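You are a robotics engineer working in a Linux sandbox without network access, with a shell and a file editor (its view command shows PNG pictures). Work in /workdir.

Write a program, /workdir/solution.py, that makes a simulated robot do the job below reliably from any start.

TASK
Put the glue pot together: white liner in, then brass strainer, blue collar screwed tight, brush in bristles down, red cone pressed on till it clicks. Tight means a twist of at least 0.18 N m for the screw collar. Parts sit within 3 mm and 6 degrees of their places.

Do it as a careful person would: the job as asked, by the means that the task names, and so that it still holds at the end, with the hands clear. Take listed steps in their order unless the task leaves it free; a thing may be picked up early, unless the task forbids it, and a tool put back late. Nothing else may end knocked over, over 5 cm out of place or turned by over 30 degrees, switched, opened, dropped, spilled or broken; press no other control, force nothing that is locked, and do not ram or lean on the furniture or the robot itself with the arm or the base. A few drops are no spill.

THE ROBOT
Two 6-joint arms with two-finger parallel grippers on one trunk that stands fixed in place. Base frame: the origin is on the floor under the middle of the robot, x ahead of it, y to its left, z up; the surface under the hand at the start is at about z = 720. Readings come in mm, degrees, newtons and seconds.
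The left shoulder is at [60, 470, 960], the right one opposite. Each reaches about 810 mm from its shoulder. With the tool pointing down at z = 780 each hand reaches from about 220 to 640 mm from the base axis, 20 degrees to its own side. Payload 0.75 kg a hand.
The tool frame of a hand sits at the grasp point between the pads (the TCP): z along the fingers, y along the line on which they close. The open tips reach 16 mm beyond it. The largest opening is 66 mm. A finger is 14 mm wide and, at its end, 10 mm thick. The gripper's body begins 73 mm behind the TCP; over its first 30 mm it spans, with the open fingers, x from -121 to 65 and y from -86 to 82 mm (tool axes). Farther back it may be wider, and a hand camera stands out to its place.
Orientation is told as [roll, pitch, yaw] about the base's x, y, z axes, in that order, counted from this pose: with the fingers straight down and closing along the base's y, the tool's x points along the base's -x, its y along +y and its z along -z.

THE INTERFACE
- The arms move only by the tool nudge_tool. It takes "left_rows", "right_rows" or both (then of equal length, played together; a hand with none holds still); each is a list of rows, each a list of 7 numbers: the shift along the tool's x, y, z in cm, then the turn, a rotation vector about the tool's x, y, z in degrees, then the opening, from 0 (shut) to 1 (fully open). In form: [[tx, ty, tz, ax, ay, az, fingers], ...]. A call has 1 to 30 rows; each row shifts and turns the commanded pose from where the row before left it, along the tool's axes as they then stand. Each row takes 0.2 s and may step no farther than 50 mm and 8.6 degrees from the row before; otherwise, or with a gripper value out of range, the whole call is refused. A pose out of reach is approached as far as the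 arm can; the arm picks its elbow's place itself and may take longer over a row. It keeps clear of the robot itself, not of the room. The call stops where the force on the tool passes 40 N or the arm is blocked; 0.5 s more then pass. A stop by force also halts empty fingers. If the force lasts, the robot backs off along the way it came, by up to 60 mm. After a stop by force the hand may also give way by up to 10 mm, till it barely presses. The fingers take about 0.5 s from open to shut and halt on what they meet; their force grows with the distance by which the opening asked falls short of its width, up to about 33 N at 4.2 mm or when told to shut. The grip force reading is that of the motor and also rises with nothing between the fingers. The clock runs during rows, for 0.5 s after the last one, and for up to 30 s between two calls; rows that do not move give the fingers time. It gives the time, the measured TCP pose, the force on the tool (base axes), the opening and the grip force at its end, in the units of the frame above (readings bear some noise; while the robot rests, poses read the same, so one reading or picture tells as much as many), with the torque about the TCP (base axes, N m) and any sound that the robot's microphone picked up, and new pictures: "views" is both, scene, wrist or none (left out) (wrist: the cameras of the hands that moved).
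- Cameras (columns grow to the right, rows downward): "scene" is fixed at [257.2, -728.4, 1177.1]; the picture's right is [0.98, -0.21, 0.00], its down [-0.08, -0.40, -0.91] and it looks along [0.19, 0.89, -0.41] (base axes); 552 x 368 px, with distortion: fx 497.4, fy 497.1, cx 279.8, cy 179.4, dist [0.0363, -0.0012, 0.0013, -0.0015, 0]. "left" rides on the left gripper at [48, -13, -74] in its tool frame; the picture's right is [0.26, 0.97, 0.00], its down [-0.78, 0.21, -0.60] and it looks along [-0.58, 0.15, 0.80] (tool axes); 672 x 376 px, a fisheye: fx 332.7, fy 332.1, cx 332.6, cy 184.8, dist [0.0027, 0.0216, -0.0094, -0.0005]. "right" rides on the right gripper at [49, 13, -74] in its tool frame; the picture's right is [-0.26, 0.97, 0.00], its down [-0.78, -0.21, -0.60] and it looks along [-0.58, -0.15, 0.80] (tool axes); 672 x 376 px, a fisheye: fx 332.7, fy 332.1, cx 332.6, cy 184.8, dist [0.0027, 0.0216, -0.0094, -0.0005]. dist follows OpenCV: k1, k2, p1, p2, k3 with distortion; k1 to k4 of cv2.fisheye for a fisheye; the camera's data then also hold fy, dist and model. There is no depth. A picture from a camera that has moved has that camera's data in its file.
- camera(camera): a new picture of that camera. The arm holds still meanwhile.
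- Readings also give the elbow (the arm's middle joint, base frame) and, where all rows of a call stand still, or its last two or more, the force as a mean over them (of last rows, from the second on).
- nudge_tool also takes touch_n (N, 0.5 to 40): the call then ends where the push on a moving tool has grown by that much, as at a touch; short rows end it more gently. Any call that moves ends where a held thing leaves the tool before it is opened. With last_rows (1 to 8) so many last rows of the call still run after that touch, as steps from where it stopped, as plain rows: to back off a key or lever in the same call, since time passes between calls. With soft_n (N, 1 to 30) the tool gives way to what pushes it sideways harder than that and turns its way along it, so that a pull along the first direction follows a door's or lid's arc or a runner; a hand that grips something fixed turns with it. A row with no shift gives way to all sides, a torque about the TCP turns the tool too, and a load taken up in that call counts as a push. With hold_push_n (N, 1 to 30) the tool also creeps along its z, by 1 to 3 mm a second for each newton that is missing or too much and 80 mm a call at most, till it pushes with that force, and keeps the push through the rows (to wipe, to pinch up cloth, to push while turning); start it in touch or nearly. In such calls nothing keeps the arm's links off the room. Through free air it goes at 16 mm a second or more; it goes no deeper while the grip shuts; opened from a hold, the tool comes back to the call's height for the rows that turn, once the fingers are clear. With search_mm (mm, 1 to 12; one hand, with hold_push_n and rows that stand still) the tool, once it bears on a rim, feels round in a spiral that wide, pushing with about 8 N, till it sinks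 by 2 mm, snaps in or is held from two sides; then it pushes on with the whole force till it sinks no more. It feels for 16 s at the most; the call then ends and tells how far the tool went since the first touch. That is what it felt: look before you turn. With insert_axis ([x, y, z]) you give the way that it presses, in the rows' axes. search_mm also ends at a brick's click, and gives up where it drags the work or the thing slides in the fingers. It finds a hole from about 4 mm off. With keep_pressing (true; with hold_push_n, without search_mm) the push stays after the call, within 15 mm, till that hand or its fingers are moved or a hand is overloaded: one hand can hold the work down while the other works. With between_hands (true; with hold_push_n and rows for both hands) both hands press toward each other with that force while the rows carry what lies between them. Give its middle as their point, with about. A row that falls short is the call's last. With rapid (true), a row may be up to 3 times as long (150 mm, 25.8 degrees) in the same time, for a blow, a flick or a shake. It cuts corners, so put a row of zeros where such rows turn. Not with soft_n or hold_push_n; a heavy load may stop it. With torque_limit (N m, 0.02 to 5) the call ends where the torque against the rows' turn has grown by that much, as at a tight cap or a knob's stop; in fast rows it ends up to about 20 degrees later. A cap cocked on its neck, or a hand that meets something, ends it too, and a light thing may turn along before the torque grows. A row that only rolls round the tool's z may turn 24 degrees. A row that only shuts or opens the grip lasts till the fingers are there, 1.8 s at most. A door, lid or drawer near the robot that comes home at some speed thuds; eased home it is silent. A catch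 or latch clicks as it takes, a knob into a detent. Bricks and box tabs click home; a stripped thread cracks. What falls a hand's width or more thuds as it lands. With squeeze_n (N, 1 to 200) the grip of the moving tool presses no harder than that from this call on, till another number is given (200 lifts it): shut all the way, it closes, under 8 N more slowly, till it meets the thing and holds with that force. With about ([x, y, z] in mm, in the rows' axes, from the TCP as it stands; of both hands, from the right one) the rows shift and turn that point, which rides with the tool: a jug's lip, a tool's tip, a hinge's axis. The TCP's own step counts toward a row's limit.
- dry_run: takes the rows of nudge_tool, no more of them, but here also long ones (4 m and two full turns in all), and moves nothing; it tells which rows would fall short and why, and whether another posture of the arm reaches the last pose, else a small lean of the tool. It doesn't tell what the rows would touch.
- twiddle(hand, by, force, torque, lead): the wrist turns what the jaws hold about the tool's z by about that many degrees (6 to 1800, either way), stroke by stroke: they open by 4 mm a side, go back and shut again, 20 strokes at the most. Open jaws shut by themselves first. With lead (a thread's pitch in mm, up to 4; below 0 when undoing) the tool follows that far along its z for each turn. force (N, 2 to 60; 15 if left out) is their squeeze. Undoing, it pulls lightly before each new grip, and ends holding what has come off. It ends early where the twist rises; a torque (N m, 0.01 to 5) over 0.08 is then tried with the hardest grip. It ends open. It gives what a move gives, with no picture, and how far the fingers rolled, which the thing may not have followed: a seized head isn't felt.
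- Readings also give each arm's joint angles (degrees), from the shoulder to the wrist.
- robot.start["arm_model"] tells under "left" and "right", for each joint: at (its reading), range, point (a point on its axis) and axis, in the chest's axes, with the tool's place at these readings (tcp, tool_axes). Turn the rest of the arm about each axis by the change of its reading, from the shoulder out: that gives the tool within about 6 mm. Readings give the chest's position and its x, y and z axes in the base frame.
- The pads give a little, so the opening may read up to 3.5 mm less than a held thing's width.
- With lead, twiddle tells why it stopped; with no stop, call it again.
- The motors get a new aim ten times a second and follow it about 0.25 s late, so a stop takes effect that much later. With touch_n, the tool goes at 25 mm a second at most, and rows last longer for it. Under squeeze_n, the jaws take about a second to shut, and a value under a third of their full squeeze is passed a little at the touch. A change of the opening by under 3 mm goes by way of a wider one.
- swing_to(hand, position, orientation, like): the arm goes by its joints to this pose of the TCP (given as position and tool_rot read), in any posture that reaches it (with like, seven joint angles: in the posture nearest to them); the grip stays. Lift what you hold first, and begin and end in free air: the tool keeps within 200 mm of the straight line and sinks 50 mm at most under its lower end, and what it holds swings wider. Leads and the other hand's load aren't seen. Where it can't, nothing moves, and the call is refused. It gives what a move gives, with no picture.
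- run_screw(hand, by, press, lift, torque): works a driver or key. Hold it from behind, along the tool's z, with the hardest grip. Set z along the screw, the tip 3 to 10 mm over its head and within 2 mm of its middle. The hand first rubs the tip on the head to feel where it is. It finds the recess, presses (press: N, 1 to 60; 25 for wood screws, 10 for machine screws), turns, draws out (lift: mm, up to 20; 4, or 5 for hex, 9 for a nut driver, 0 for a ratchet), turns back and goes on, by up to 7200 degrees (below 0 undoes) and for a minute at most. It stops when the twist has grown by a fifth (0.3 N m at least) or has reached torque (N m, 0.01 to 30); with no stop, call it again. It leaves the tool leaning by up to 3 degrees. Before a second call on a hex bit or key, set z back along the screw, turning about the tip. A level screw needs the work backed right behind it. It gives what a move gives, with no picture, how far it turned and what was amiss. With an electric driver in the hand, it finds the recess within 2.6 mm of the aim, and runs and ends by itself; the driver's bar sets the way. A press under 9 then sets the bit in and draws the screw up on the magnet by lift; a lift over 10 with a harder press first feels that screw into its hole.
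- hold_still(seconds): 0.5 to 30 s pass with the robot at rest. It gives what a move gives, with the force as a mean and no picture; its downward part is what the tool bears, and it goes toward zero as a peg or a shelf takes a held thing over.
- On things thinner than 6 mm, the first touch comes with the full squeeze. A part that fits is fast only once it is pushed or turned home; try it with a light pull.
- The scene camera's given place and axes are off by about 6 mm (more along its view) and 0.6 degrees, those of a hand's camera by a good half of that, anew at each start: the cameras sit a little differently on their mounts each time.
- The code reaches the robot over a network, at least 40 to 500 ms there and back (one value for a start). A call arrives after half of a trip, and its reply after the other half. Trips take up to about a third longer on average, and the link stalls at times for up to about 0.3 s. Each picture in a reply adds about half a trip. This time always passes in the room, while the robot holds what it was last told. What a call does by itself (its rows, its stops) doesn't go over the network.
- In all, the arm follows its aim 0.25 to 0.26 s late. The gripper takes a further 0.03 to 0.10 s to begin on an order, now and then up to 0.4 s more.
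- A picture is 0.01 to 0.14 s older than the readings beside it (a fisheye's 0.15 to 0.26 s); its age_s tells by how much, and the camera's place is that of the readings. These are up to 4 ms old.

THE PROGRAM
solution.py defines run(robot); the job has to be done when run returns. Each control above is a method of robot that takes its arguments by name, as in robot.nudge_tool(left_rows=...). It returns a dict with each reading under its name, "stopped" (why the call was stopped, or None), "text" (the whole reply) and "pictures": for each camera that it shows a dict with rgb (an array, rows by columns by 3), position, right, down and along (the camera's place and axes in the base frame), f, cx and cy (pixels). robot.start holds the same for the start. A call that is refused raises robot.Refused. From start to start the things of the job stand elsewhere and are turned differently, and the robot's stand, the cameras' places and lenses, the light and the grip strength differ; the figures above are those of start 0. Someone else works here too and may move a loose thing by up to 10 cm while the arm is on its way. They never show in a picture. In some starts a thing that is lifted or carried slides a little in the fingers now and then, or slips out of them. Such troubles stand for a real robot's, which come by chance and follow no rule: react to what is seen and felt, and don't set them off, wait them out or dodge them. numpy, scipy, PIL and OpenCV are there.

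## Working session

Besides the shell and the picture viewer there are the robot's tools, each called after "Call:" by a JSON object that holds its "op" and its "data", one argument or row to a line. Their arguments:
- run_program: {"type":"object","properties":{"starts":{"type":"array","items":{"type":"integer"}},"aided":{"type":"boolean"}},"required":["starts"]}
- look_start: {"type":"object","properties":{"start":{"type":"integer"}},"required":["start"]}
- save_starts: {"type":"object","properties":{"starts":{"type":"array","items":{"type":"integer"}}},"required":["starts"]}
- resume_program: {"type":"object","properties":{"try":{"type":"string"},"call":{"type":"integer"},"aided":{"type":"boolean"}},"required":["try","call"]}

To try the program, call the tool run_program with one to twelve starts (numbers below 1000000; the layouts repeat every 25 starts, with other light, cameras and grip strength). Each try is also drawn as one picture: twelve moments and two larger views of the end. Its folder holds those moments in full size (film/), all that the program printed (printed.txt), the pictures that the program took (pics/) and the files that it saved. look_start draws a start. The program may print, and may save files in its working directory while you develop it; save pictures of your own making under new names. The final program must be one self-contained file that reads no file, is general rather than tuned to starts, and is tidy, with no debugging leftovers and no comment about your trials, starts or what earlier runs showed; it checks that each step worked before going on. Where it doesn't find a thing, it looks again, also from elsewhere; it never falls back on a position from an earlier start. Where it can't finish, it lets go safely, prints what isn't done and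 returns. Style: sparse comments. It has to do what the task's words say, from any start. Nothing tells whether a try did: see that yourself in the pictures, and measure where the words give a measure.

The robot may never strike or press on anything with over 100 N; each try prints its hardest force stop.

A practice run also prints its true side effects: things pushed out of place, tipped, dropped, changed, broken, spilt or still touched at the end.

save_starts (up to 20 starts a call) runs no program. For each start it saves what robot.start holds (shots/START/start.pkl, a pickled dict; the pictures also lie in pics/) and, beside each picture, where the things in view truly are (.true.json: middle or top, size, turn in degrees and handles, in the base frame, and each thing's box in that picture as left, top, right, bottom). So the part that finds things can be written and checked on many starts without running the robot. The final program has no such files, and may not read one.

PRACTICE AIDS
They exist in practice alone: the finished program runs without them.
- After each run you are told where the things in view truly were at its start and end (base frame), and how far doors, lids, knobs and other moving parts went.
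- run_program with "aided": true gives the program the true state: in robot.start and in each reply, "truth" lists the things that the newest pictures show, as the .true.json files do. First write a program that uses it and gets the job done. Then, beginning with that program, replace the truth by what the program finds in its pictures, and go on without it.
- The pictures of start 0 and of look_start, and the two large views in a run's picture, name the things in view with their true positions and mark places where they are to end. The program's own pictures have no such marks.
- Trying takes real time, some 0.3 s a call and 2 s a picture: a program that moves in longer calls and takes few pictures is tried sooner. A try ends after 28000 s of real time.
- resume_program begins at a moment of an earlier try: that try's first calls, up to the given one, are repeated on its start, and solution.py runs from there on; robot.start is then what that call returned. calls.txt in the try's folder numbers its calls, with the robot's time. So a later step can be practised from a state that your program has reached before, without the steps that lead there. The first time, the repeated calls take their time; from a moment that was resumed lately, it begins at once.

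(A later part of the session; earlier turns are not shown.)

```bash
cd /workdir; cat src/a_geo.py src/b_see.py
```

```text
"""Assembles the glue pot: liner, strainer, screw collar, brush and cone cap.

All parts are turned shapes. Their outlines are fitted to the pictures, and one Kalman
filter draws from these fits both the places of the parts and the errors of arms and cameras.
Units: mm, degrees, newtons.
"""
import re
from collections import namedtuple
from contextlib import suppress
from copy import copy
from functools import reduce
from itertools import combinations, product

import cv2
import numpy as np
from scipy import ndimage
from scipy.spatial import ConvexHull, cKDTree

TABLE = 720.0
RAD = np.pi / 180
UP = np.array([0.0, 0.0, 1.0])
DOWN = np.diag([-1.0, 1.0, -1.0])
HANDS = ("left", "right")


class Trouble(Exception):
    """A step has failed, but may be tried again."""


class NoWay(Trouble):
    """Going by what has been seen so far, there is no way to do a step with this thing."""

    def __init__(self, reason, thing):
        super().__init__(reason)
        self.thing = thing


class GiveUp(Exception):
    """The job cannot be finished."""


def other(hand):
    return HANDS[hand == "left"]


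def rot(vector):
    return cv2.Rodrigues(np.asarray(vector, float) * RAD)[0]


def rotvec(matrix):
    skew = np.array([matrix[2, 1] - matrix[1, 2], matrix[0, 2] - matrix[2, 0], matrix[1, 0] - matrix[0, 1]]) / 2
    if np.trace(matrix) > 2.99:
        return skew / RAD
    return cv2.Rodrigues(matrix)[0].ravel() / RAD


def squared_up(matrix):
    u, _, vt = np.linalg.svd(np.asarray(matrix, float))
    return u @ vt


def unit(vector):
    return vector / (np.linalg.norm(vector, axis=-1, keepdims=True) + 1e-12)


def angle(a, b):
    return np.arccos(np.clip(unit(a) @ unit(b), -1, 1)) / RAD


def bearing(vector):
    return np.arctan2(vector[1], vector[0]) / RAD


def square_to(vector):
    return np.linalg.svd(vector[None])[2][1:]


def turn_onto(a, b):
    return rot(unit(np.cross(a, b)) * angle(a, b))


def axes_along(axis, side):
    across = unit(side - (side @ axis) * axis)
    return np.column_stack([np.cross(across, axis), across, axis])


def carried(offset):
    """Maps a small shift and turn at one point to those at a point this far from it."""
    out = np.eye(6)
    out[:3, 3:] = np.cross(np.eye(3), offset).T * RAD
    return out


def turned(matrix):
    return np.kron(np.eye(2), matrix)


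def spaced(count):
    return (np.arange(count) + 0.5) / count


class Shape:
    """A turned part. Profile rows: radius, height, whether that circle shows. Slope: of its axis when it lies."""

    def __init__(self, profile, patches, slope=0):
        table = np.array(profile, float)
        self.r, self.z, self.shows = table[:, 0], table[:, 1], table[:, 2] > 0
        self.radius, self.height = self.r.max(), self.z.max()
        self.patches, self.slope = np.array(patches, float), slope
        steps = set(zip(np.maximum(self.r[1:], self.r[:-1]), np.maximum(self.z[1:], self.z[:-1])))
        self.bulk = np.array([a for a in steps if not any(b != a and b[0] >= a[0] and b[1] >= a[1] for b in steps)]).T
        self.hull = np.array([[r * np.cos(phi), r * np.sin(phi), z] for r, top in self.bulk.T
                              for z in (0, top / 2, top) for phi in 2 * np.pi * spaced(12)])

    def lying(self, heading):
        return rot([0, 0, heading]) @ rot([0, 90 - self.slope, 0])

    def resting(self, place, frame):
        """Where the foot is when the part rests with these axes on the place."""
        axis = frame[:, 2]
        return place - axis * [1, 1, 0] * self.height / 2 + (self.r * np.hypot(*axis[:2]) - self.z * axis[2]).max() * UP

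    def hides(self, points, eye):
        """Which of the points (in the part's frame) the part hides from the eye."""
        ray = unit(eye - points)
        (x, y, z), (dx, dy, dz) = points.T[:, :, None], ray.T[:, :, None]
        r0, r1, z0, z1 = self.r[:-1], self.r[1:], self.z[:-1], self.z[1:]
        flat = z0 == z1
        t = (z0[flat] - z) / np.where(np.abs(dz) < 1e-9, 1e-9, dz)
        r = np.hypot(x + t * dx, y + t * dy)
        hidden = ((t > 0.8) & ((r - r0[flat]) * (r - r1[flat]) < 0)).any(1)
        r0, r1, z0, z1 = r0[~flat], r1[~flat], z0[~flat], z1[~flat]
        slope = (r1 - r0) / (z1 - z0)
        r = r0 + slope * (z - z0) - 0.15 * np.sign(z1 - z0)
        a = dx * dx + dy * dy - (slope * dz) ** 2 + 1e-12
        b = x * dx + y * dy - r * slope * dz
        disc = b * b - a * (x * x + y * y - r * r)
        for sign in (-1, 1):
            t = (sign * np.sqrt(np.abs(disc)) - b) / a
            hidden |= ((disc > 0) & (t > 0.8) & ((z + t * dz - z0) * (z + t * dz - z1) < 0)).any(1)
        return hidden

    def outline(self, eye, step):
        """Points and tangents of the rims and flanks that show from the eye."""
        points, tangents = [], []
        for r, z in zip(self.r[self.shows], self.z[self.shows]):
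            phi = 2 * np.pi * spaced(max(12, int(2 * np.pi * r / step)))
            points.append(np.c_[r * np.cos(phi), r * np.sin(phi), np.full(len(phi), z)])
            tangents.append(np.c_[-np.sin(phi), np.cos(phi), np.zeros(len(phi))])
        for r0, r1, z0, z1 in zip(self.r, self.r[1:], self.z, self.z[1:]):
            if z1 - z0 < 4:
                continue
            ratio = (r0 + (r1 - r0) * (eye[2] - z0) / (z1 - z0)) / (np.hypot(*eye[:2]) + 1e-9)
            if abs(ratio) >= 1:
                continue
            share = spaced(max(1, int(0.8 * (z1 - z0) / step)))[:, None]
            for phi in np.arctan2(eye[1], eye[0]) + np.array([-1, 1]) * np.arccos(ratio):
                low, high = (np.array([r * np.cos(phi), r * np.sin(phi), z]) for r, z in ((r0, z0), (r1, z1)))
                points.append(low + share * (high - low))
                tangents.append(np.tile(unit(high - low), (len(share), 1)))
        points, tangents = np.vstack(points), np.vstack(tangents)
        seen = ~self.hides(points, eye)
        return points[seen], tangents[seen]

    def distance(self, points):
        """How far the points (in the part's frame) are from the part, taken as solid from its foot up."""
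        r, z = np.hypot(points[..., :1], points[..., 1:2]), points[..., 2:]
        gaps = np.stack([r - self.bulk[0], np.maximum(z - self.bulk[1], -z)])
        return (np.linalg.norm(np.maximum(gaps, 0), axis=0) + np.minimum(gaps.max(0), 0)).min(-1)

    def skin(self, azimuth, grown=0.0):
        """Points on the coloured patches that face the azimuth, or beside the flanks if grown."""
        r, z = self.patches.T
        turns = np.array([-90, 90] if grown else [-55, -25, 0, 25, 55]) * RAD
        phi = np.asarray(azimuth)[..., None] + np.repeat(turns, len(r))
        r, z = np.tile(r + grown, len(turns)), np.tile(z, len(turns))
        return np.stack([r * np.cos(phi), r * np.sin(phi), z + 0 * phi], -1)


SHAPES = {
    "pot": Shape([(0, 0, 0), (58.5, 0, 1), (58.5, 12.6, 1), (25.8, 12.6, 1), (26, 67.2, 1), (26, 77, 1),
                  (22.7, 77, 1), (22.7, 10, 0), (0, 10, 0)],
                 [(54, 12.6), (46, 12.6), (36, 12.6), (26, 22), (26, 60)]),
    "liner": Shape([(0, 0, 0), (22.2, 2, 1), (22.2, 60.5, 0), (25.4, 60.5, 1), (25.4, 70.4, 1), (19, 70.4, 1),
                    (19, 3, 0), (0, 3, 0)],
                   [(22, 10), (22, 25), (22, 40), (25, 65), (22, 70.4)], slope=3),
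    "strainer": Shape([(0, 0, 0), (18.5, 2, 1), (18.5, 61.4, 0), (24.8, 61.4, 1), (24.8, 69.4, 1),
                       (16.8, 69.4, 1), (16.8, 3, 0), (0, 3, 0)],
                      [(18, 10), (18, 25), (18, 40), (24.5, 65), (21, 69.4)], slope=6),
    "collar": Shape([(0, 25, 0), (12.1, 25, 1), (26.6, 25, 0), (26.6, 0, 1), (29.6, 0, 1), (29.6, 29.7, 1),
                     (17.3, 29.7, 1), (17.3, 38.5, 0), (16.3, 39.6, 1), (12.1, 39.6, 1), (12.1, 26, 0), (0, 26, 0)],
                    [(29, 7), (29, 20), (26, 29.7), (21, 29.7), (15, 39.6)]),
    "brush": Shape([(0, 0, 0), (8.6, 2.5, 1), (8.6, 21, 0), (7.6, 21, 0), (7.6, 40, 0), (6.7, 40, 0), (6.7, 78.5, 0),
                    (15.4, 78.5, 0), (15.4, 80.5, 1), (7.9, 80.5, 1), (7.9, 110.5, 0), (6.5, 113.5, 1), (0, 113.5, 0)],
                   [(8, 10), (6.5, 50), (7.5, 92), (7.5, 104), (3, 113.5)], slope=5),
    "cone": Shape([(0, 16, 0), (17.6, 16, 0), (17.6, 0, 1), (21, 0, 1), (21, 16, 0), (12.4, 56, 1), (0, 56, 0)],
                  [(21, 7), (20, 20), (17, 34), (14, 48), (6, 56)], slope=-12),
    "holder": Shape([(0, 0, 0), (29.6, 0, 0), (29.6, 6.2, 1), (13.3, 6.2, 1), (13.3, 57.6, 1), (11.2, 57.6, 1),
                     (11.2, 6, 0), (0, 6, 0)],
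                    [(27, 6.2), (23, 6.2), (18, 6.2), (13, 25), (13, 45)]),
}


class Solid:
    """A convex piece of the hand, in the tool frame. A finger's piece has a side and moves with the opening."""

    def __init__(self, corners, side=0):
        corners = np.array(corners, float) * [1, side or 1, 1]
        self.way = np.array([0, side / 2, 0])
        self.planes = np.unique(ConvexHull(corners).equations.round(6), axis=0)
        self.points = np.vstack([np.linspace(a, b, 2 + int(np.linalg.norm(b - a) / 18))
                                 for a, b in combinations(corners, 2) if np.isclose(a, b, atol=20).any()])

    def hides(self, points, eye, opening):
        height = (points - opening * self.way) @ self.planes[:, :3].T + self.planes[:, 3]
        rate = (eye - points) @ self.planes[:, :3].T
        crossing = -height / np.where(np.abs(rate) < 1e-9, 1e-9, rate)
        enters = np.where(rate < 0, crossing, 0).max(1)
        return np.maximum(enters, 0) < np.where(rate >= 0, crossing, 1).min(1)


FINGER_TIP = np.array([3.0, 0.0, 10.0])
FINGER_EDGE = np.array([[16.8, 19.7, -25], [8.6, 1.9, 16], [8.6, 0.1, 16], [-1.2, 0.1, 16], [-18.5, 4.7, -35]])
BLADE = [[9.4, -0.4, 16.8], [9.4, 2.6, 16.8], [-2, -0.4, 16.8], [-2, 2.6, 16.8],
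         [25, 5, -55], [24, 34, -55], [-26, 6, -55], [-26, 34, -55]]
KNUCKLE = [[x, y, z] for x, z in ((20, -36), (31, -47), (33, -62), (20, -75), (0, -55)) for y in (4, 37)]
FINGERS = [Solid(corners, side) for corners in (BLADE, KNUCKLE) for side in (-1, 1)]
BODY = [Solid(list(product(*spans))) for spans in (
    ((-42, 36), (-87, 87), (-104, -70)),  # rail
    ((30, 66), (-28, 28), (-92, -60)),  # camera
    ((-123, -25), (-28, 28), (-150, -85)),  # bracket
    ((-32, 32), (-34, 34), (-230, -100)))]  # wrist


def hand_points(opening):
    return np.vstack([solid.points + opening * solid.way for solid in FINGERS + BODY])


class Chain:
    """The six joints of one arm."""
    USED = [0, 1, 3, 4, 5, 6]

    def __init__(self, model, chest):
        self.rest = np.array(model["at"])[self.USED]
        self.points = np.array(model["point"])[self.USED] + chest
        self.axes = unit(np.array(model["axis"])[self.USED])
        self.limits = np.array(model["range"])[self.USED]
        self.tcp = np.array(model["tcp"]) + chest
        self.frame = squared_up(np.array(model["tool_axes"]).T)
        self.shoulder = self.points[1]
        self.wrist = (self.points[4] - self.tcp) @ self.frame
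        self.links = np.linalg.norm(np.diff(self.points[[1, 2, 4]], axis=0), axis=1)
        self.senses = np.round([self.axes[0, 2], 1, 1, self.axes[3] @ unit(self.points[4] - self.points[2]),
                                1, self.axes[5] @ self.frame[:, 2]])
        self.zero = self.rest[:3] - self.arm_angles(self.points[4])

    def forward(self, q):
        """The tool's position and axes, and how each joint shifts and turns them."""
        turn, shift, axes, points = np.eye(3), np.zeros(3), [], []
        for axis, point, change in zip(self.axes, self.points, q - self.rest):
            axes.append(turn @ axis)
            points.append(turn @ point + shift)
            step = rot(axis * change)
            shift = shift + turn @ (point - step @ point)
            turn = turn @ step
        position, axes = turn @ self.tcp + shift, np.array(axes)
        return position, turn @ self.frame, np.vstack([np.cross(axes, position - points).T * RAD, axes.T])

    def inverse(self, position, frame, q):
        """Joint angles near q for the pose, and by how much they miss it."""
        q = np.array(q, float)
        for _ in range(40):
            at, axes, jacobian = self.forward(q)
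            miss = np.r_[position - at, rotvec(frame @ axes.T)]
            if np.abs(miss).max() < 2e-3:
                break
            step = np.linalg.solve(jacobian.T @ jacobian + 1e-3 * np.eye(6), jacobian.T @ miss)
            q += step * min(1, 15 / np.abs(step).max())
        return q, np.abs(miss).max()

    def arm_angles(self, wrist):
        """The first three joints for this place of the wrist, but for a constant."""
        (x, y, z), (upper, fore) = wrist - self.shoulder, self.links
        span = np.clip(np.linalg.norm([x, y, z]), 50, upper + fore - 0.1)
        lift = np.arctan2(z, np.hypot(x, y)) + np.arccos((upper ** 2 + span ** 2 - fore ** 2) / (2 * upper * span))
        bend = np.arccos((upper ** 2 + fore ** 2 - span ** 2) / (2 * upper * fore))
        return np.array([np.arctan2(y, x), -lift, -bend]) / RAD * self.senses[:3]

    def posture(self, position, frame):
        """Rough joint angles for the pose, with the elbow up and the forearm rolled least."""
        q = np.zeros(6)
        q[:3] = self.zero + self.arm_angles(position + frame @ self.wrist)
        turns = [rot(axis * change) for axis, change in zip(self.axes, q - self.rest)]
        m = (reduce(np.matmul, turns) @ self.frame).T @ frame
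        sense = np.sign(m[0, 2] + 1e-9)
        q[3:] = np.array([np.arctan2(sense * m[1, 2], sense * m[0, 2]), sense * np.arccos(np.clip(m[2, 2], -1, 1)),
                          np.arctan2(sense * m[2, 1], -sense * m[2, 0])]) / RAD * self.senses[3:]
        return q

    def room(self, path):
        """How near the joints come to their ends along the path."""
        return np.min([path - self.limits[:, 0], self.limits[:, 1] - path])

    def stretch(self, position, frame):
        return np.linalg.norm(position + frame @ self.wrist - self.shoulder)

    def weight_moments(self, q):
        _, frame, jacobian = self.forward(q)
        return -(carried(frame @ [0, 0, -110]) @ jacobian)[2] / RAD / 300


def tool_frame(angles):
    roll, pitch, yaw = angles
    return rot([0, 0, yaw]) @ rot([0, pitch, 0]) @ rot([roll, 0, 0]) @ DOWN


def ramp(value, low, high):
    return np.clip((value - low) / (high - low), 0, 1)


class View:
    """One picture, with the best known place of its camera."""

    def __init__(self, camera, picture):
        self.camera = camera
        self.eye = np.array(picture["position"], float)
        self.axes = squared_up(np.array([picture["right"], picture["down"], picture["along"]]).T)
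        self.focal = np.array([picture["f"], picture.get("fy", picture["f"])])
        self.centre = np.array([picture["cx"], picture["cy"]])
        self.dist = np.array(picture.get("dist", np.zeros(5)), float)
        self.fisheye = picture.get("model") == "fisheye"
        self.image = cv2.GaussianBlur(np.asarray(picture["rgb"], np.float32), (0, 0), 0.7)
< truncated lines 333-362 >
...(points)
        along = unit(self.pixels(points + 0.05 * tangents) - pixels)
        return pixels, np.c_[along[:, 1], -along[:, 0]]

    def pull(self, points, normals):
        """How far each point's image moves along its normal per mm of x, y and z."""
        pixels = self.pixels(points)
        return np.stack([((self.pixels(points + 0.05 * e) - pixels) * normals).sum(1) / 0.05 for e in np.eye(3)], 1)

    def profiles(self, pixels, normals, reach, image):
        steps = np.arange(-reach - 1, reach + 1.01, 0.5)
        line = pixels[:, None] + normals[:, None] * steps[:, None]
        along = np.c_[-normals[:, 1], normals[:, 0]][:, None]
        values = sum(self.sample(image, line + k * along) for k in (-1.5, 0, 1.5)) / 3
        return steps[1:-1], values[:, 2:] - values[:, :-2], values[:, 1:-1]

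    @staticmethod
    def peaks(steps, strength, reach):
        inner = strength[:, 1:-1]
        score = (inner >= strength[:, 2:]) * (inner >= strength[:, :-2]) * np.minimum(inner, 20 + 0.15 * inner)
        score = score * np.exp(-0.5 * (steps[1:-1] / (0.6 * reach)) ** 2)
        rows, best = np.arange(len(score)), score.argmax(1) + 1
        a, b, c = (strength[rows, best + k] for k in (-1, 0, 1))
        found = score.max(1) > 0
        return steps[best] + found * 0.25 * (a - c) / np.minimum(a - 2 * b + c, -1e-6), b * found, (rows, best)

    def edges(self, pixels, normals, reach):
        """Offset to the nearest edge along each normal, its clearness, and its signed contrast."""
        steps, change, level = self.profiles(pixels, normals, reach, self.image)
        offset, strength, at = self.peaks(steps, np.linalg.norm(change, axis=2), reach)
        clear = ramp(strength / np.sqrt(level[at].mean(1) + 10), 0.35, 1.0)
        return offset, clear, np.tanh(change[at].mean(1) / 25)

    def behind_hands(self, points):
        hidden = np.zeros(len(points), bool)
        for solids, position, frame, opening in self.hands:
            for solid in solids:
                hidden |= solid.hides((points - position) @ frame, (self.eye - position) @ frame, opening)
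        return hidden

    def tint(self, name):
        """How well each pixel matches the colour of the part."""
        if not self.tints:
            self.tints = colour_maps(self.image, self.table_colour())
        return self.tints[name]

    def table_colour(self):
        grid = np.stack(np.meshgrid(np.arange(380, 600, 10), np.arange(-250, 260, 10), [TABLE]), -1).reshape(-1, 3)
        pixels = self.pixels(grid)
        pixels = pixels[self.inside(pixels) & ~self.behind_hands(grid)]
        colours = self.sample(self.image, pixels[None])[0] if len(pixels) > 40 else self.image[::6, ::6].reshape(-1, 3)
        colours = colours + 3
        grey = colours.max(1) < 1.45 * colours.min(1)
        colours = colours[grey] if grey.sum() > 20 else colours
        return np.median(colours[colours.sum(1) <= np.percentile(colours.sum(1), 70)], axis=0)


def colour_maps(image, table):
    balanced = (image + 3) * (table.mean() / table).astype(np.float32)
    hue, saturation, value = np.moveaxis(cv2.cvtColor(balanced, cv2.COLOR_RGB2HSV), -1, 0)
    bright = value / table.mean()

    def near(centre, width):
        return ramp(np.abs((hue - centre + 180) % 360 - 180), 1.5 * width, width)

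    maps = {
        "pot": near(150, 30) * ramp(saturation, 0.12, 0.24),
        "liner": ramp(saturation, 0.32, 0.22) * ramp(bright, 1.8, 2.5),
        "strainer": near(44, 12) * ramp(saturation, 0.35, 0.55),
        "collar": near(217, 14) * ramp(saturation, 0.3, 0.45),
        "brush": near(32, 11) * ramp(saturation, 0.2, 0.33) * ramp(bright, 0.9, 1.3),
        "cone": near(1, 12) * ramp(saturation, 0.3, 0.45),
        "holder": ramp(saturation, 0.25, 0.15) * ramp(bright, 1.2, 1.8),
        "table": ramp(saturation, 0.3, 0.15) * ramp(bright, 1.8, 1.4),
    }
    return {name: value.astype(np.float32) for name, value in maps.items()}


class Sighting:
    """The pose of one part as fitted to one picture. Others are the (shape, base, frame) that may hide it."""

    def __init__(self, view, name, base, frame, others):
        self.view, self.name, self.shape, self.others = view, name, SHAPES[name], others
        self.base, self.frame = np.array(base, float), frame
        self.count, self.match, self.colour, self.promise, self.reach, self.bar = 0, 0.0, 0.0, 0.0, 0.0, 0.7
        self.information, self.gradient = np.zeros((6, 6)), np.zeros(6)

    def sure(self):
        return self.count >= 40 and self.match > self.bar and self.colour > (0.1 if self.name == "holder" else 0.3)

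    def fair(self):
        return self.sure() or (self.count >= 25 and self.match > 0.55 and self.reach < 14)

    def evidence(self):
        return self.count * (self.match - 0.5)

    def middle(self):
        return self.base + self.frame[:, 2] * self.shape.height / 2

    def showing(self, points):
        view = self.view
        seen = view.inside(view.pixels(points)) & ~view.behind_hands(points)
        for shape, base, frame in self.others:
            seen &= ~shape.hides((points - base) @ frame, (view.eye - base) @ frame)
        return seen

    def outline(self):
        eye = (self.view.eye - self.base) @ self.frame
        step = 3 * np.linalg.norm(eye - [0, 0, self.shape.height / 2]) / self.view.focal[0]
        points, tangents = self.shape.outline(eye, step)
        points, tangents = points @ self.frame.T + self.base, tangents @ self.frame.T
        seen = self.showing(points)
        return points[seen], tangents[seen]

    def skin(self):
        eye = (self.view.eye - self.base) @ self.frame
        points = self.shape.skin(np.arctan2(eye[1], eye[0]))
        points = points[~self.shape.hides(points + 1.5 * unit(eye - points), eye)] @ self.frame.T + self.base
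        return points[self.showing(points)]

    def slide(self, directions, reach):
        """Shifts the part within the two directions to where edges and colour agree best."""
        view, (points, tangents), skin = self.view, self.outline(), self.skin()
        self.reach = reach
        if len(points) < 12:
            return self
        keep = slice(None, None, 1 + len(points) // 120)
        points, normals = points[keep], view.normals(points[keep], tangents[keep])[1]
        pixel = np.linalg.norm(points.mean(0) - view.eye) / view.focal[0]
        step = np.clip(reach / 20, 1.8 * pixel, 3 * pixel)
        count = min(int(reach / step) + 1, 20)
        span = np.arange(-count, count + 1) * step
        shifts = np.stack(np.meshgrid(span, span), -1).reshape(-1, 2) @ directions
        pixels = view.pixels(points + shifts[:, None])
        slope = sum(view.sample(view.slopes[k], pixels) * normals[:, k, None] for k in (0, 1))
        score = (np.minimum(np.linalg.norm(slope, axis=2), 0.6) * view.inside(pixels)).mean(1) / 0.6
        if len(skin):
            score += 0.3 * view.sample(view.tint(self.name), view.pixels(skin + shifts[:, None])).mean(1)
        score -= 0.03 * np.linalg.norm(shifts, axis=1) / reach
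        self.base, self.promise = self.base + shifts[score.argmax()], score.max()
        return self

    def fit(self, spread, reaches=(5, 4, 3, 2, 2)):
        """Draws the outline onto the edges; spread is the covariance of shift and turn."""
        view, moved, glow = self.view, np.zeros(7), 0.0
        prior = np.zeros((7, 7))
        prior[:6, :6], prior[6, 6] = np.linalg.inv(spread), 1 / 0.25 ** 2
        for reach in reaches:
            points, tangents = self.outline()
            self.count = len(points)
            if self.count < 12:
                self.match = 0.0
                return self
            pixels, normals = view.normals(points, tangents)
            offset, clear, contrast = view.edges(pixels, normals, reach)
            pull = view.pull(points, normals)
            jacobian = np.c_[pull, np.cross(points - self.base, pull) * RAD, -contrast]
            miss, step = offset + glow * contrast, np.zeros(7)
            for _ in range(4):
                weight = clear / (1 + ((miss - jacobian @ step) / (reach / 4)) ** 2)
                normal, target = jacobian.T @ (jacobian * weight[:, None]), jacobian.T @ (weight * miss)
                step = np.linalg.solve(normal + prior, target - prior @ moved)
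            moved += step
            self.base, self.frame, glow = self.base + step[:3], rot(step[3:6]) @ self.frame, moved[6]
        self.match = float((clear * ramp(np.abs(miss - jacobian @ step), 1.2, 0.6)).mean())
        skin = self.skin()
        self.colour = float(view.sample(view.tint(self.name), view.pixels(skin)[None]).mean()) if len(skin) > 3 else 0.5
        target = target - normal @ step
        share = normal[:6, 6] / (normal[6, 6] + prior[6, 6])
        self.information = normal[:6, :6] - np.outer(share, normal[6, :6])
        self.gradient = target[:6] - share * (target[6] - prior[6, 6] * glow)
        return self


def may_hide(front, back, eye):
    ray = unit(back - eye)
    return np.linalg.norm(np.cross(front - eye, ray)) < 170 and (front - back) @ ray < 130


def candidates(view, name, height, upright, chart):
    """Places on the table where the colours suit the part."""
    shape, step = SHAPES[name], 5
    xs, ys = np.arange(160, 780, step), np.arange(-700, 700, step)
    places = np.stack(np.meshgrid(xs, ys, [height], indexing="ij"), -1).reshape(-1, 3)
    usable = view.inside(view.pixels(places + [0, 0, shape.height / 2]), -15)
    usable = np.flatnonzero(usable & (chart.margin(places) > -25 if chart else True))
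    if not len(usable):
        return []
    towards = view.eye - places[usable]
    azimuth, tint = np.arctan2(towards[:, 1], towards[:, 0]), cv2.GaussianBlur(view.tint(name), (0, 0), 1.5)
    if upright:
        on, beside = shape.skin(azimuth), shape.skin(azimuth, 14)
    else:
        ring = np.c_[np.cos(2 * np.pi * spaced(12)), np.sin(2 * np.pi * spaced(12)), np.zeros(12)]
        on, beside = (ring * size + 0.9 * shape.radius * UP for size in (0.6 * shape.radius, 75))
    on, beside = view.pixels(places[usable, None] + on), view.pixels(places[usable, None] + beside)
    score = np.zeros(len(places), np.float32)
    score[usable] = ((view.sample(tint, on) * view.inside(on, 0)).mean(1)
                     - (0.3 if name == "pot" else 0.8) * view.sample(tint, beside).mean(1))
    score, found = score.reshape(len(xs), len(ys)), []
    while len(found) < 3 and score.max() > 0.2:
        i, j = np.unravel_index(score.argmax(), score.shape)
        found.append(np.array([xs[i], ys[j], height], float))
        score[np.hypot(xs[:, None] - xs[i], ys - ys[j]) < 35] = 0
    return found


class Chart:
    """Where the table is bare but for the things of the job. What else lies beyond its front edge is machine."""
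    STEP, FIRST = 5, np.array([150, -750])

    def __init__(self, height):
        self.cells = np.moveaxis(np.indices((150, 300)), 0, -1) * self.STEP + self.FIRST
        self.points = np.dstack([self.cells, np.full(self.cells.shape[:2], height)])
        self.places = self.points[::3, ::3].reshape(-1, 3)
        self.votes, self.margins = np.zeros(self.cells.shape[:2]), None

    def add(self, views, things):
        for view in views:
            vote = 2 * view.tint("table") - 1
            for shape, base, frame in things:
                corners = view.pixels(1.15 * shape.hull @ frame.T + base).round().astype(np.int32)
                cv2.fillConvexPoly(vote, cv2.convexHull(corners), 0)
            pixels, hidden = view.pixels(self.points), view.behind_hands(self.points.reshape(-1, 3))
            self.votes += view.sample(vote, pixels) * view.inside(pixels) * ~hidden.reshape(self.votes.shape)
        taken = sum(np.linalg.norm(self.cells - base[:2], axis=2) < shape.radius + 12 for shape, base, _ in things) > 0
        patches = ndimage.label(ndimage.binary_opening((self.votes > 0) | taken, iterations=4))[0]
        bare = np.isin(patches, patches[taken & (patches > 0)])
        bare = ndimage.binary_fill_holes(bare | ndimage.binary_closing(bare, np.ones((3, 3)), iterations=6))
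        front = self.cells[..., 0] < np.mean([base[0] for _, base, _ in things])
        self.margins = [self.STEP * (ndimage.distance_transform_edt(free) - ndimage.distance_transform_edt(~free))
                        for free in (bare, bare | front)]

    def margin(self, points, machine=False):
        """How far the points are inside the bare table's edge, or short of the machine."""
        cells = (np.atleast_2d(points)[:, :2] - self.FIRST) / self.STEP
        return ndimage.map_coordinates(self.margins[machine], cells.T, order=1, mode="nearest")


def finger_outline(opening):
    points, tangents = [], []
    for side in (-1, 1):
        corners = FINGER_EDGE * [1, side, 1] + [0, side * opening / 2, 0]
        for start, end, count in zip(corners, corners[1:], (30, 2, 10, 30)):
            points.append(start + spaced(count)[:, None] * (end - start))
            tangents.append(np.tile(-side * unit(end - start), (count, 1)))
    return np.vstack(points), np.vstack(tangents)


def camera_shift(views, openings):
    """How far a hand camera sits from its nominal place, judged by the fingers in views placed in the tool frame."""
    shots = []
    for view, opening in zip(views, openings):
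        grey = np.log(view.image.mean(2) + 10) * 60
        slopes = [cv2.Sobel(cv2.GaussianBlur(grey, (0, 0), 1.2), -1, *order) / 8 for order in ((1, 0), (0, 1))]
        shots.append((view, grey, slopes, *finger_outline(opening)))

    def best(starts, step, counts, keep):
        grid = np.stack(np.meshgrid(*[np.arange(-n, n + 1) * step for n in counts]), -1).reshape(-1, 3)
        shifts = (starts[:, None] + grid @ views[0].axes.T).reshape(-1, 3)
        score = -0.002 * (shifts ** 2).sum(1)
        for view, _, slopes, points, tangents in shots:
            pixels, normals = view.pixels(points[::2] - shifts[:, None]), view.normals(points[::2], tangents[::2])[1]
            across = sum(view.sample(slopes[k], pixels) * normals[:, k] for k in (0, 1))
            score += np.minimum(np.maximum(across, -0.5 * across), 3).mean(1)
        return shifts[np.argsort(score)[-keep:]]

    shift = best(best(np.zeros((1, 3)), 0.7, (12, 12, 24), 100), 0.25, (2, 2, 2), 1)[0]
    for reach in (3, 2, 2):
        normal, target = np.eye(3), np.zeros(3)
        for view, grey, _, points, tangents in shots:
            pixels, normals = view.normals(points - shift, tangents)
            steps, change, _ = view.profiles(pixels, normals, reach, grey)
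            offset, strength, _ = view.peaks(steps, np.abs(change), reach)
            weight = ramp(strength, 1, 8) / (1 + (offset / (reach / 3)) ** 2) * view.inside(pixels)
            pull = -view.pull(points - shift, normals)
            normal, target = normal + pull.T @ (pull * weight[:, None]), target + pull.T @ (weight * offset)
        shift = shift + np.linalg.solve(normal, target)
    return shift
```

```bash
cd /workdir; sed -n 18,52p src/b_see.py; cat src/c_arm.py src/d_world.py
```

```text
        self.centre = np.array([picture["cx"], picture["cy"]])
        self.dist = np.array(picture.get("dist", np.zeros(5)), float)
        self.fisheye = picture.get("model") == "fisheye"
        self.image = cv2.GaussianBlur(np.asarray(picture["rgb"], np.float32), (0, 0), 0.7)
        self.size = np.array(self.image.shape[1::-1])
        soft = np.sqrt(cv2.GaussianBlur(self.image, (0, 0), 1.3) + 4)
        self.slopes = [cv2.Sobel(soft, -1, *order) / 8 for order in ((1, 0), (0, 1))]
        self.hands = []
        self.tints = {}

    def pixels(self, points):
        x, y, z = np.moveaxis((points - self.eye) @ self.axes, -1, 0)
        k = self.dist
        if self.fisheye:
            r = np.hypot(x, y) + 1e-9
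            t = np.minimum(np.arctan2(r, z), 1.45)
            s = t * t
            gain = t * (1 + s * (k[0] + s * (k[1] + s * (k[2] + s * k[3])))) / r
            return np.stack([x * gain, y * gain], -1) * self.focal + self.centre
        x, y = (np.clip(v / np.maximum(z, 1), -1.5, 1.5) for v in (x, y))
        s = x * x + y * y
        gain = 1 + s * (k[0] + s * (k[1] + s * k[4]))
        return np.stack([x * gain + 2 * k[2] * x * y + k[3] * (s + 2 * x * x),
                         y * gain + 2 * k[3] * x * y + k[2] * (s + 2 * y * y)], -1) * self.focal + self.centre

    def inside(self, pixels, margin=3):
        return ((pixels > margin) & (pixels < self.size - 1 - margin)).all(-1)

    @staticmethod
    def sample(image, pixels):
        return cv2.remap(image, pixels.astype(np.float32), None, cv2.INTER_LINEAR, borderMode=cv2.BORDER_REPLICATE)

    def normals(self, points, tangents):
        pixels = self.pixels(points)
        along = unit(self.pixels(points + 0.05 * tangents) - pixels)
class Arm:
    """One arm's readings and its command, which has to lead the joints by their friction."""
    SLACK = np.array([0.12, 0.0, 0.45, 0.13, 0.22, 0.15])
    STILL = np.array([0.02, 0.05, 0.05, 0.08, 0.06, 0.3])

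    def __init__(self, hand, start):
        self.hand = hand
        self.chain = Chain(start["arm_model"][hand], np.array(start["chest position"]))
        self.side = np.sign(self.chain.shoulder[1])
        self.read(start)
        self.grip = 1.0
        self.resume()

    def read(self, reply):
        self.position = np.array(reply[self.hand + "_position"], float)
        self.frame = tool_frame(reply[self.hand + "_tool_rot"])
        self.twist = float(reply[self.hand + "_wrist_torque"][2])
        self.opening = float(reply[self.hand + "_opening"])
        rough = np.array(reply[self.hand + "_joint angles"], float)[Chain.USED]
        self.q = self.chain.inverse(self.position, self.frame, rough)[0]

    def lead(self, q, sense):
        lead = self.SLACK * sense
        lead[1] = 0.68 * abs(self.chain.weight_moments(q)[1]) * (sense[1] - 1)
        return lead

    def resume(self):
        """After a stop the command lies where the arm is, with no lead on any joint."""
        self.aim, self.sense = self.q, np.eye(6)[1]

    def follow(self, path):
        """Rows that bring the joints along the path. A lag that the lead leaves is kept."""
        rows, last, rest = [], self.q, self.aim - self.q - self.lead(self.q, self.sense)
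        for q in path:
            moving = np.abs(q - last) > self.STILL
            sense = np.where(moving, np.sign(q - last), self.sense)
            if not rows and (sense != self.sense).any():
                rows += self.rows_to(last + self.lead(last, sense) + rest)
            self.sense, last = sense, np.where(moving, q, last)
            if moving.any():
                rows += self.rows_to(last + self.lead(last, sense) + rest)
        return rows

    def rows_to(self, aim):
        position, frame, _ = self.chain.forward(self.aim)
        end, turn, _ = self.chain.forward(aim)
        count = 1 + int(max(np.linalg.norm(end - position) / 40, np.linalg.norm(rotvec(frame.T @ turn)) / 7.5))
        rows = []
        for q in np.linspace(self.aim, aim, count + 1)[1:]:
            end, turn, _ = self.chain.forward(q)
            rows.append([*map(float, np.r_[(end - position) @ frame / 10, rotvec(frame.T @ turn)]), self.grip])
            position, frame = end, turn
        self.aim = aim
        return rows

    def rest(self, count):
        return [[0.0] * 6 + [self.grip]] * count


# How far a thing may shift and turn: on the pot, on something under it, and in the fingers.
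SETTLED, PROPPED = [2, 2, 8, 3, 3, 0], [5, 5, 8, 6, 6, 0]
SLID, SWUNG = [5, 2, 6, 3, 8, 3], [20, 1, 20, 3, 40, 3]


class Node:
    """A pose that is reckoned from that of its carrier."""

    def __init__(self, block, carrier, base, frame):
        self.block, self.carrier, self.base, self.frame = block, carrier, base, frame


class World:
    """A Kalman filter for the errors of arms and cameras and for the poses of the things."""
    ARM_SPREAD = [1.5] * 6 + [0.01, 0.7, 0.7, 2, 2, 0.01]
    WANDER = np.array([0.6] * 3 + [0.15] * 3)
    NAMES = ["table", "scene camera", "left camera", "right camera", *SHAPES]
    SIZE = 36 + 6 * len(NAMES)

    def __init__(self, arms, start):
        self.arms, self.nodes, self.seen, self.round = arms, {}, {}, 0
        self.blocks = {hand: slice(18 * k, 18 * k + 18) for k, hand in enumerate(HANDS)}
        self.errors, self.spread = np.zeros(36), np.zeros((self.SIZE, self.SIZE))
        self.chart, self.upset = None, set()
        self.put("table", None, TABLE * UP, np.eye(3), [0.01, 0.01, 3, 0.05, 0.05, 0.01])
        view = View("scene", start["pictures"]["scene"])
        self.put("scene camera", None, view.eye, view.axes, [7] * 3 + [0.7] * 3)
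        for hand, arm in arms.items():
            self.spread[self.blocks[hand], self.blocks[hand]] = np.diag(np.r_[self.ARM_SPREAD, self.WANDER] ** 2)
            view = View(hand, start["pictures"][hand])
            self.put(hand + " camera", hand, (view.eye - arm.position) @ arm.frame, arm.frame.T @ view.axes,
                     [4] * 3 + [0.4] * 3)

    def put(self, name, carrier, base, frame, sigmas):
        first = 36 + 6 * self.NAMES.index(name)
        block = slice(first, first + 6)
        self.nodes[name] = Node(block, carrier, np.array(base, float), frame)
        self.spread[block], self.spread[:, block] = 0, 0
        self.loosen(name, sigmas)

    def loosen(self, name, sigmas):
        block = self.nodes[name].block
        self.spread[block, block] += np.diag(np.square(sigmas))

    def hand_over(self, name, carrier, sigmas):
        (base, frame, _), (origin, axes, _) = self.pose(name), self.pose(carrier)
        self.put(name, carrier, (base - origin) @ axes, axes.T @ frame, sigmas)

    def set_down(self, name, base, frame, doubt):
        """Notes that the thing rests on the table about here."""
        shape, axis = SHAPES[name], frame[:, 2]
        place, lies = (base + axis * shape.height / 2) * [1, 1, 0], abs(axis[2]) < 0.7
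        frame = shape.lying(bearing(axis)) if lies else np.eye(3) if axis[2] > 0 else DOWN
        self.put(name, "table", shape.resting(place, frame), frame,
                 [doubt, doubt] + ([1, 2, 2, 20] if lies else [0.1] * 4))

    def forget(self, name):
        self.nodes.pop(name, None)
        self.seen.pop(name, None)

    def carrier(self, name):
        return self.nodes[name].carrier if name in self.nodes else None

    def things(self):
        return [name for name in SHAPES if name in self.nodes]

    def carried_by(self, carrier):
        return [name for name in self.things() if self.carrier(name) == carrier]

    def stack(self):
        return ["pot", *self.carried_by("pot")]

    def pose(self, name):
        """Position and axes, and how the filter's state shifts and turns them."""
        effect = np.zeros((6, self.SIZE))
        if name is None:
            return np.zeros(3), np.eye(3), effect
        if name in HANDS:
            arm, (offset, flex, wander) = self.arms[name], self.errors[self.blocks[name]].reshape(3, 6)
            moments = arm.chain.weight_moments(arm.q)
            position, frame, jacobian = arm.chain.forward(arm.q + offset + flex * moments)
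            effect[:, self.blocks[name]] = np.hstack([jacobian, jacobian * moments, np.eye(6)])
            return position + wander[:3], rot(wander[3:]) @ frame, effect
        node = self.nodes[name]
        origin, axes, effect = self.pose(node.carrier)
        effect = carried(axes @ node.base) @ effect
        effect[:, node.block] += turned(axes)
        return origin + axes @ node.base, axes @ node.frame, effect

    def relative(self, name, to):
        """Like pose, but as seen from another node and in its axes."""
        (base, frame, effect), (origin, axes, own) = self.pose(name), self.pose(to)
        return (base - origin) @ axes, axes.T @ frame, turned(axes.T) @ (effect - carried(base - origin) @ own)

    def doubt(self, name, to):
        effect = self.relative(name, to)[2]
        return effect @ self.spread @ effect.T

    def offsets(self, hand):
        return self.errors[self.blocks[hand]][:6]

    def joints_for(self, hand, position, frame, near=None):
        """The joint readings at which the tool truly has this pose."""
        chain, (offset, flex, wander) = self.arms[hand].chain, self.errors[self.blocks[hand]].reshape(3, 6)
        near = chain.posture(position, frame) if near is None else near + offset
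        q, miss = chain.inverse(position - wander[:3], rot(-wander[3:]) @ frame, near)
        if miss > 1:
            raise Trouble(f"the {hand} hand cannot reach that far")
        return q - offset - flex * chain.weight_moments(q - offset)

    def moved(self, hand, distance):
        block = slice(self.blocks[hand].stop - 6, self.blocks[hand].stop)
        keep = np.exp(-distance / 200 - 0.04 * min(distance, 1))
        self.errors[block] *= keep
        self.spread[block] *= keep
        self.spread[:, block] *= keep
        self.spread[block, block] += np.diag((1 - keep ** 2) * self.WANDER ** 2)
        for name in self.carried_by(hand):
            self.loosen(name, np.sqrt(min(distance, 100) / 100) * np.array([0.3, 0.1, 0.3, 0.3, 0.6, 0.3]))

    def fuse(self, observe):
        total = np.zeros(self.SIZE)
        for _ in range(3):
            miss, effect, noise = observe()
            gain = np.linalg.solve(effect @ self.spread @ effect.T + noise, effect @ self.spread).T
            step = gain @ (miss + effect @ total) - total
            total += step
            self.errors += step[:36]
            for node in self.nodes.values():
                node.base, node.frame = node.base + step[node.block][:3], rot(step[node.block][3:]) @ node.frame
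        keep = np.eye(self.SIZE) - gain @ effect
        self.spread = keep @ self.spread @ keep.T + gain @ noise @ gain.T

    def surprise(self, observe):
        miss, effect, noise = observe()
        return np.sqrt(miss @ np.linalg.solve(effect @ self.spread @ effect.T + noise, miss))

    def measure(self, sighting):
        """The sighting as a measurement of the thing's pose from the camera."""
        view, axes = sighting.view, turned(sighting.view.axes)
        base, axis = (sighting.base - view.eye) @ view.axes, sighting.frame[:, 2] @ view.axes
        noise = np.linalg.inv(axes.T @ sighting.information @ axes + 1e-4 * np.eye(6))
        rest = noise @ axes.T @ sighting.gradient
        noise = noise * 0.05 * (2 + sighting.count / 12) / sighting.match ** 2
        noise[:3, :3] += np.outer(base, base) * 0.003 ** 2 + np.eye(3) * (0.1 ** 2 + 0.0006 ** 2 * base @ base)
        noise[3:, 3:] += np.eye(3) * 0.2 ** 2

        def observe():
            at, frame, effect = self.relative(sighting.name, view.camera + " camera")
            return np.r_[base - at, rotvec(turn_onto(frame[:, 2], axis))] + rest, effect, noise
        return observe

    def see_fingers(self, hand, views, openings):
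        """Finds the camera's place on its hand from pictures of the empty fingers."""
        camera = self.nodes[hand + " camera"]
        for view in views:
            view.eye, view.axes = camera.base, camera.frame
        tips = (FINGER_TIP - camera.base - camera_shift(views, openings)) @ camera.frame

        def observe():
            at, _, effect = self.relative(hand, hand + " camera")
            lever = FINGER_TIP @ self.nodes[hand + " camera"].frame
            return tips - at - lever, (carried(lever) @ effect)[:3], np.diag([0.3, 0.4, 0.8]) ** 2
        self.fuse(observe)

    def aim_view(self, view):
        view.eye, view.axes, _ = self.pose(view.camera + " camera")
        view.hands = [(FINGERS if hand == view.camera else FINGERS + BODY, *self.pose(hand)[:2], arm.opening)
                      for hand, arm in self.arms.items()]

    def sighting(self, view, name, base, frame):
        others = [(SHAPES[thing], *self.pose(thing)[:2]) for thing in self.things() if thing != name]
        return Sighting(view, name, base, frame, [o for o in others if may_hide(o[1], base, view.eye)])

    def track(self, view, name, slack=None):
        """Fits the thing near its expected pose; slack widens the search, in its carrier's axes."""
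        (base, frame, _), axes = self.pose(name), turned(view.axes)
        spread = axes @ self.doubt(name, view.camera + " camera") @ axes.T + np.diag([0.4] * 3 + [0.5] * 3) ** 2
        if slack is not None:
            axes = turned(self.pose(self.nodes[name].carrier)[1])
            spread = spread + axes @ np.diag(np.square(slack)) @ axes.T
        ray, distance = unit(base - view.eye), np.linalg.norm(base - view.eye)
        across = square_to(ray)
        reach = 3 * np.sqrt(np.linalg.eigvalsh(across @ spread[:3, :3] @ across.T)[-1])
        if reach / distance * view.focal[0] < 6:
            return self.sighting(view, name, base, frame).fit(4 * spread)
        depths = min(int(2 * np.sqrt(ray @ spread[:3, :3] @ ray) / (0.04 * distance)), 4)
        guesses = [self.sighting(view, name, base + 0.04 * distance * k * ray, frame).slide(across, reach)
                   for k in range(-depths, depths + 1)]
        return max(guesses, key=lambda s: s.promise).fit(4 * spread)

    def search(self, view, name, fallen):
        """Looks for the thing anywhere on the table: standing, or also lying and upside down."""
        shape, height, level, found = SHAPES[name], self.pose("table")[0][2], np.eye(3)[:2], []

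        def places(upright):
            return candidates(view, name, height, upright, self.chart)

        def guess(place, frame, reach):
            return self.sighting(view, name, shape.resting(place, frame), frame).slide(level, reach)

        for place, frame in product(places(True), (np.eye(3), DOWN)[:1 + fallen]):
            found.append(guess(place, frame, 16).fit(np.diag([10, 10, 10, 3, 3, 1.0]) ** 2))
        for place in places(False) if fallen else ():
            guesses = [guess(place, shape.lying(heading), 0.4 * shape.height + 5) for heading in range(0, 360, 15)]
            for sighting in sorted(guesses, key=lambda s: -s.promise)[:4]:
                found.append(sighting.fit(np.diag([10, 10, 5, 5, 5, 10.0]) ** 2, (8, 6, 4, 3, 2, 2)))
        return [s for s in found if not self.chart or self.chart.margin(s.middle()) > -15]

    def accept(self, sighting, observe, *slacks):
        """Takes the sighting in. If it is clear but surprising, the thing has moved: by one slack after the other."""
        for slack in slacks:
            if sighting.sure() and self.surprise(observe) > 4.2:
                self.loosen(sighting.name, slack)
        if self.surprise(observe) > (6 if sighting.sure() else 4.2):
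            return False
        self.fuse(observe)
        self.seen[sighting.name] = self.seen[sighting.view.camera] = self.round
        return True

    def regain(self, view, name):
        """Fits a thing that may have slid or swung between the fingers."""
        (base, frame, _), (position, axes, _) = self.pose(name), self.pose(self.carrier(name))
        guesses = [self.sighting(view, name, position + turn @ (base - position), turn @ frame).slide(axes.T[::2], 18)
                   for turn in (rot(swing * axes[:, 1]) for swing in range(-48, 49, 8))]
        spread = turned(axes) @ np.diag([5, 2, 5, 3, 8, 3.0]) ** 2 @ turned(axes).T
        return max((guess.fit(spread, (8, 6, 4, 3, 2, 2)) for guess in sorted(guesses, key=lambda s: -s.promise)[:4]),
                   key=lambda s: s.match * (s.count >= 40))

    def locate(self, view, name, wanted):
        """The best sighting of the thing in the view, if it is any good."""
        self.aim_view(view)
        carrier = self.carrier(name)
        found = [self.track(view, name)] if carrier else []
        if carrier == view.camera and not found[0].sure():
            again = self.regain(view, name)
            found = [again] if again.match > found[0].match + 0.05 else found
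            found[0].bar = 0.55 if found[0].count > 150 else 0.7
        elif carrier == "pot" and wanted and not found[0].sure():
            found.append(self.track(view, name, SETTLED))
        elif not carrier or carrier == "table" and not found[0].sure() and (wanted or found[0].count >= 40):
            found += [] if name in self.upset else self.search(view, name, False)
        return max((s for s in found if s.fair()), key=lambda s: s.match + s.sure(), default=None)

    def relocate(self, sighting, observe):
        """Takes in the sighting of a thing on the table, which may be new, or have been moved or upset."""
        name, spread, nodes = sighting.name, self.spread.copy(), dict(self.nodes)
        if name not in nodes or self.surprise(observe) > 4.2:
            self.set_down(name, sighting.base, sighting.frame, 80)
        if not self.accept(sighting, observe, *([] if name == "pot" else [PROPPED])) and name in nodes:
            self.spread, self.nodes = spread, nodes

    def occupied(self, point, name):
        """Whether the point lies inside a thing other than this one."""
        poses = {thing: self.pose(thing) for thing in self.things() if thing not in (name, "holder")}
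        return any(SHAPES[thing].distance((point - base) @ frame) < 0 for thing, (base, frame, _) in poses.items())

    def search_pot(self, view, name):
        """Looks for a part that may have dropped into the pot, or be caught askew in its mouth."""
        part, spread = PARTS[name], np.diag([5, 5, 8, 8, 8, 1.0]) ** 2
        mouth, level = self.pose("pot")[0] + part.mouth * UP, np.eye(3)[:2]
        frames = [np.eye(3)] + [rot([0, 0, h]) @ rot([0, lean, 0]) for h, lean in product(range(0, 360, 45), (16, 32))]
        guesses = [self.sighting(view, name, mouth - depth * frame[:, 2], frame).slide(level, 10)
                   for frame in frames for depth in np.arange(part.mouth - part.seat, -5, -12)]
        found = [guess.fit(spread, (8, 6, 4, 3, 2, 2)) for guess in sorted(guesses, key=lambda s: -s.promise)[:8]]
        return [s for s in found if s.colour > 0.5]

    def support(self, sighting, views):
        """How much of all the pictures a pose explains. One picture alone may leave open how a rim is tilted."""
        total = sighting.evidence()
        for view in views:
            if view is not sighting.view:
                check = self.sighting(view, sighting.name, sighting.base, sighting.frame)
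                check.slide(square_to(sighting.base - view.eye), 10).fit(np.diag([3, 3, 3, 1.5, 1.5, 1.5]) ** 2)
                total += max(check.evidence(), 0) * (check.colour > 0.3)
        return total * (1.25 if sighting.sure() else 1)

    def seek(self, views, name):
        """Looks for a thing that may have fallen, and takes the pose that the pictures bear out best."""
        fallen, caught = [], []
        for view in views:
            self.aim_view(view)
            fallen += self.search(view, name, True) + ([self.track(view, name)] if name in self.nodes else [])
            caught += self.search_pot(view, name) if name in self.upset else []
        found = caught + [s for s in fallen if not self.occupied(s.middle(), name)]
        # A small outline may match by chance; in a large one, glare may hide the inner rims.
        for sighting in found:
            sighting.bar = np.interp(sighting.count, (120, 220), (0.78, 0.55))
        best = max(filter(Sighting.fair, found), key=lambda s: self.support(s, views), default=None)
        if best and best.sure():
            self.upset.add(name)
            if best in caught:
                self.put(name, None, best.base, best.frame, [0] * 6)
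                self.hand_over(name, "pot", [3, 3, 5, 3, 3, 0.1])
                self.accept(best, self.measure(best))
            else:
                self.relocate(best, self.measure(best))

    def unsettle(self):
        for block in self.blocks.values():
            self.spread[block, block] += np.diag(np.r_[self.ARM_SPREAD, self.WANDER] ** 2)
        self.loosen("scene camera", [7] * 3 + [0.7] * 3)
        for name in self.carried_by("table"):
            self.loosen(name, [10, 10, 0, 0, 0, 0])

    def absorb(self, views, wanted=()):
        """Takes in what the views show. Where several things seem to have moved at once, the camera is off."""
        self.round += 1
        for name in self.carried_by("table"):
            self.loosen(name, [0.1, 0.1, 0, 0, 0, 0])
        for name in wanted:
            if name in self.upset and self.carrier(name) in (None, "table"):
                self.seek(views, name)
        for view in views:
            strays = []
            for name in sorted(SHAPES, key=lambda name: self.carrier(name) not in HANDS):
                sighting, carrier = self.locate(view, name, name in wanted), self.carrier(name)
                if not sighting:
                    continue
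                observe = self.measure(sighting)
                if not carrier:
                    self.relocate(sighting, observe)
                elif carrier != "table":
                    self.accept(sighting, observe, *([SETTLED] if carrier == "pot" else [SLID, SWUNG]))
                elif not self.accept(sighting, observe) and sighting.sure():
                    strays.append((sighting, observe))
            if len(strays) > 1:
                self.unsettle()
            for stray in sorted(strays, key=lambda stray: self.surprise(stray[1])):
                self.relocate(*stray)

    def shows(self, name):
        """Whether the last look has shown this thing, or has shown this camera anything."""
        return self.seen.get(name) == self.round
```

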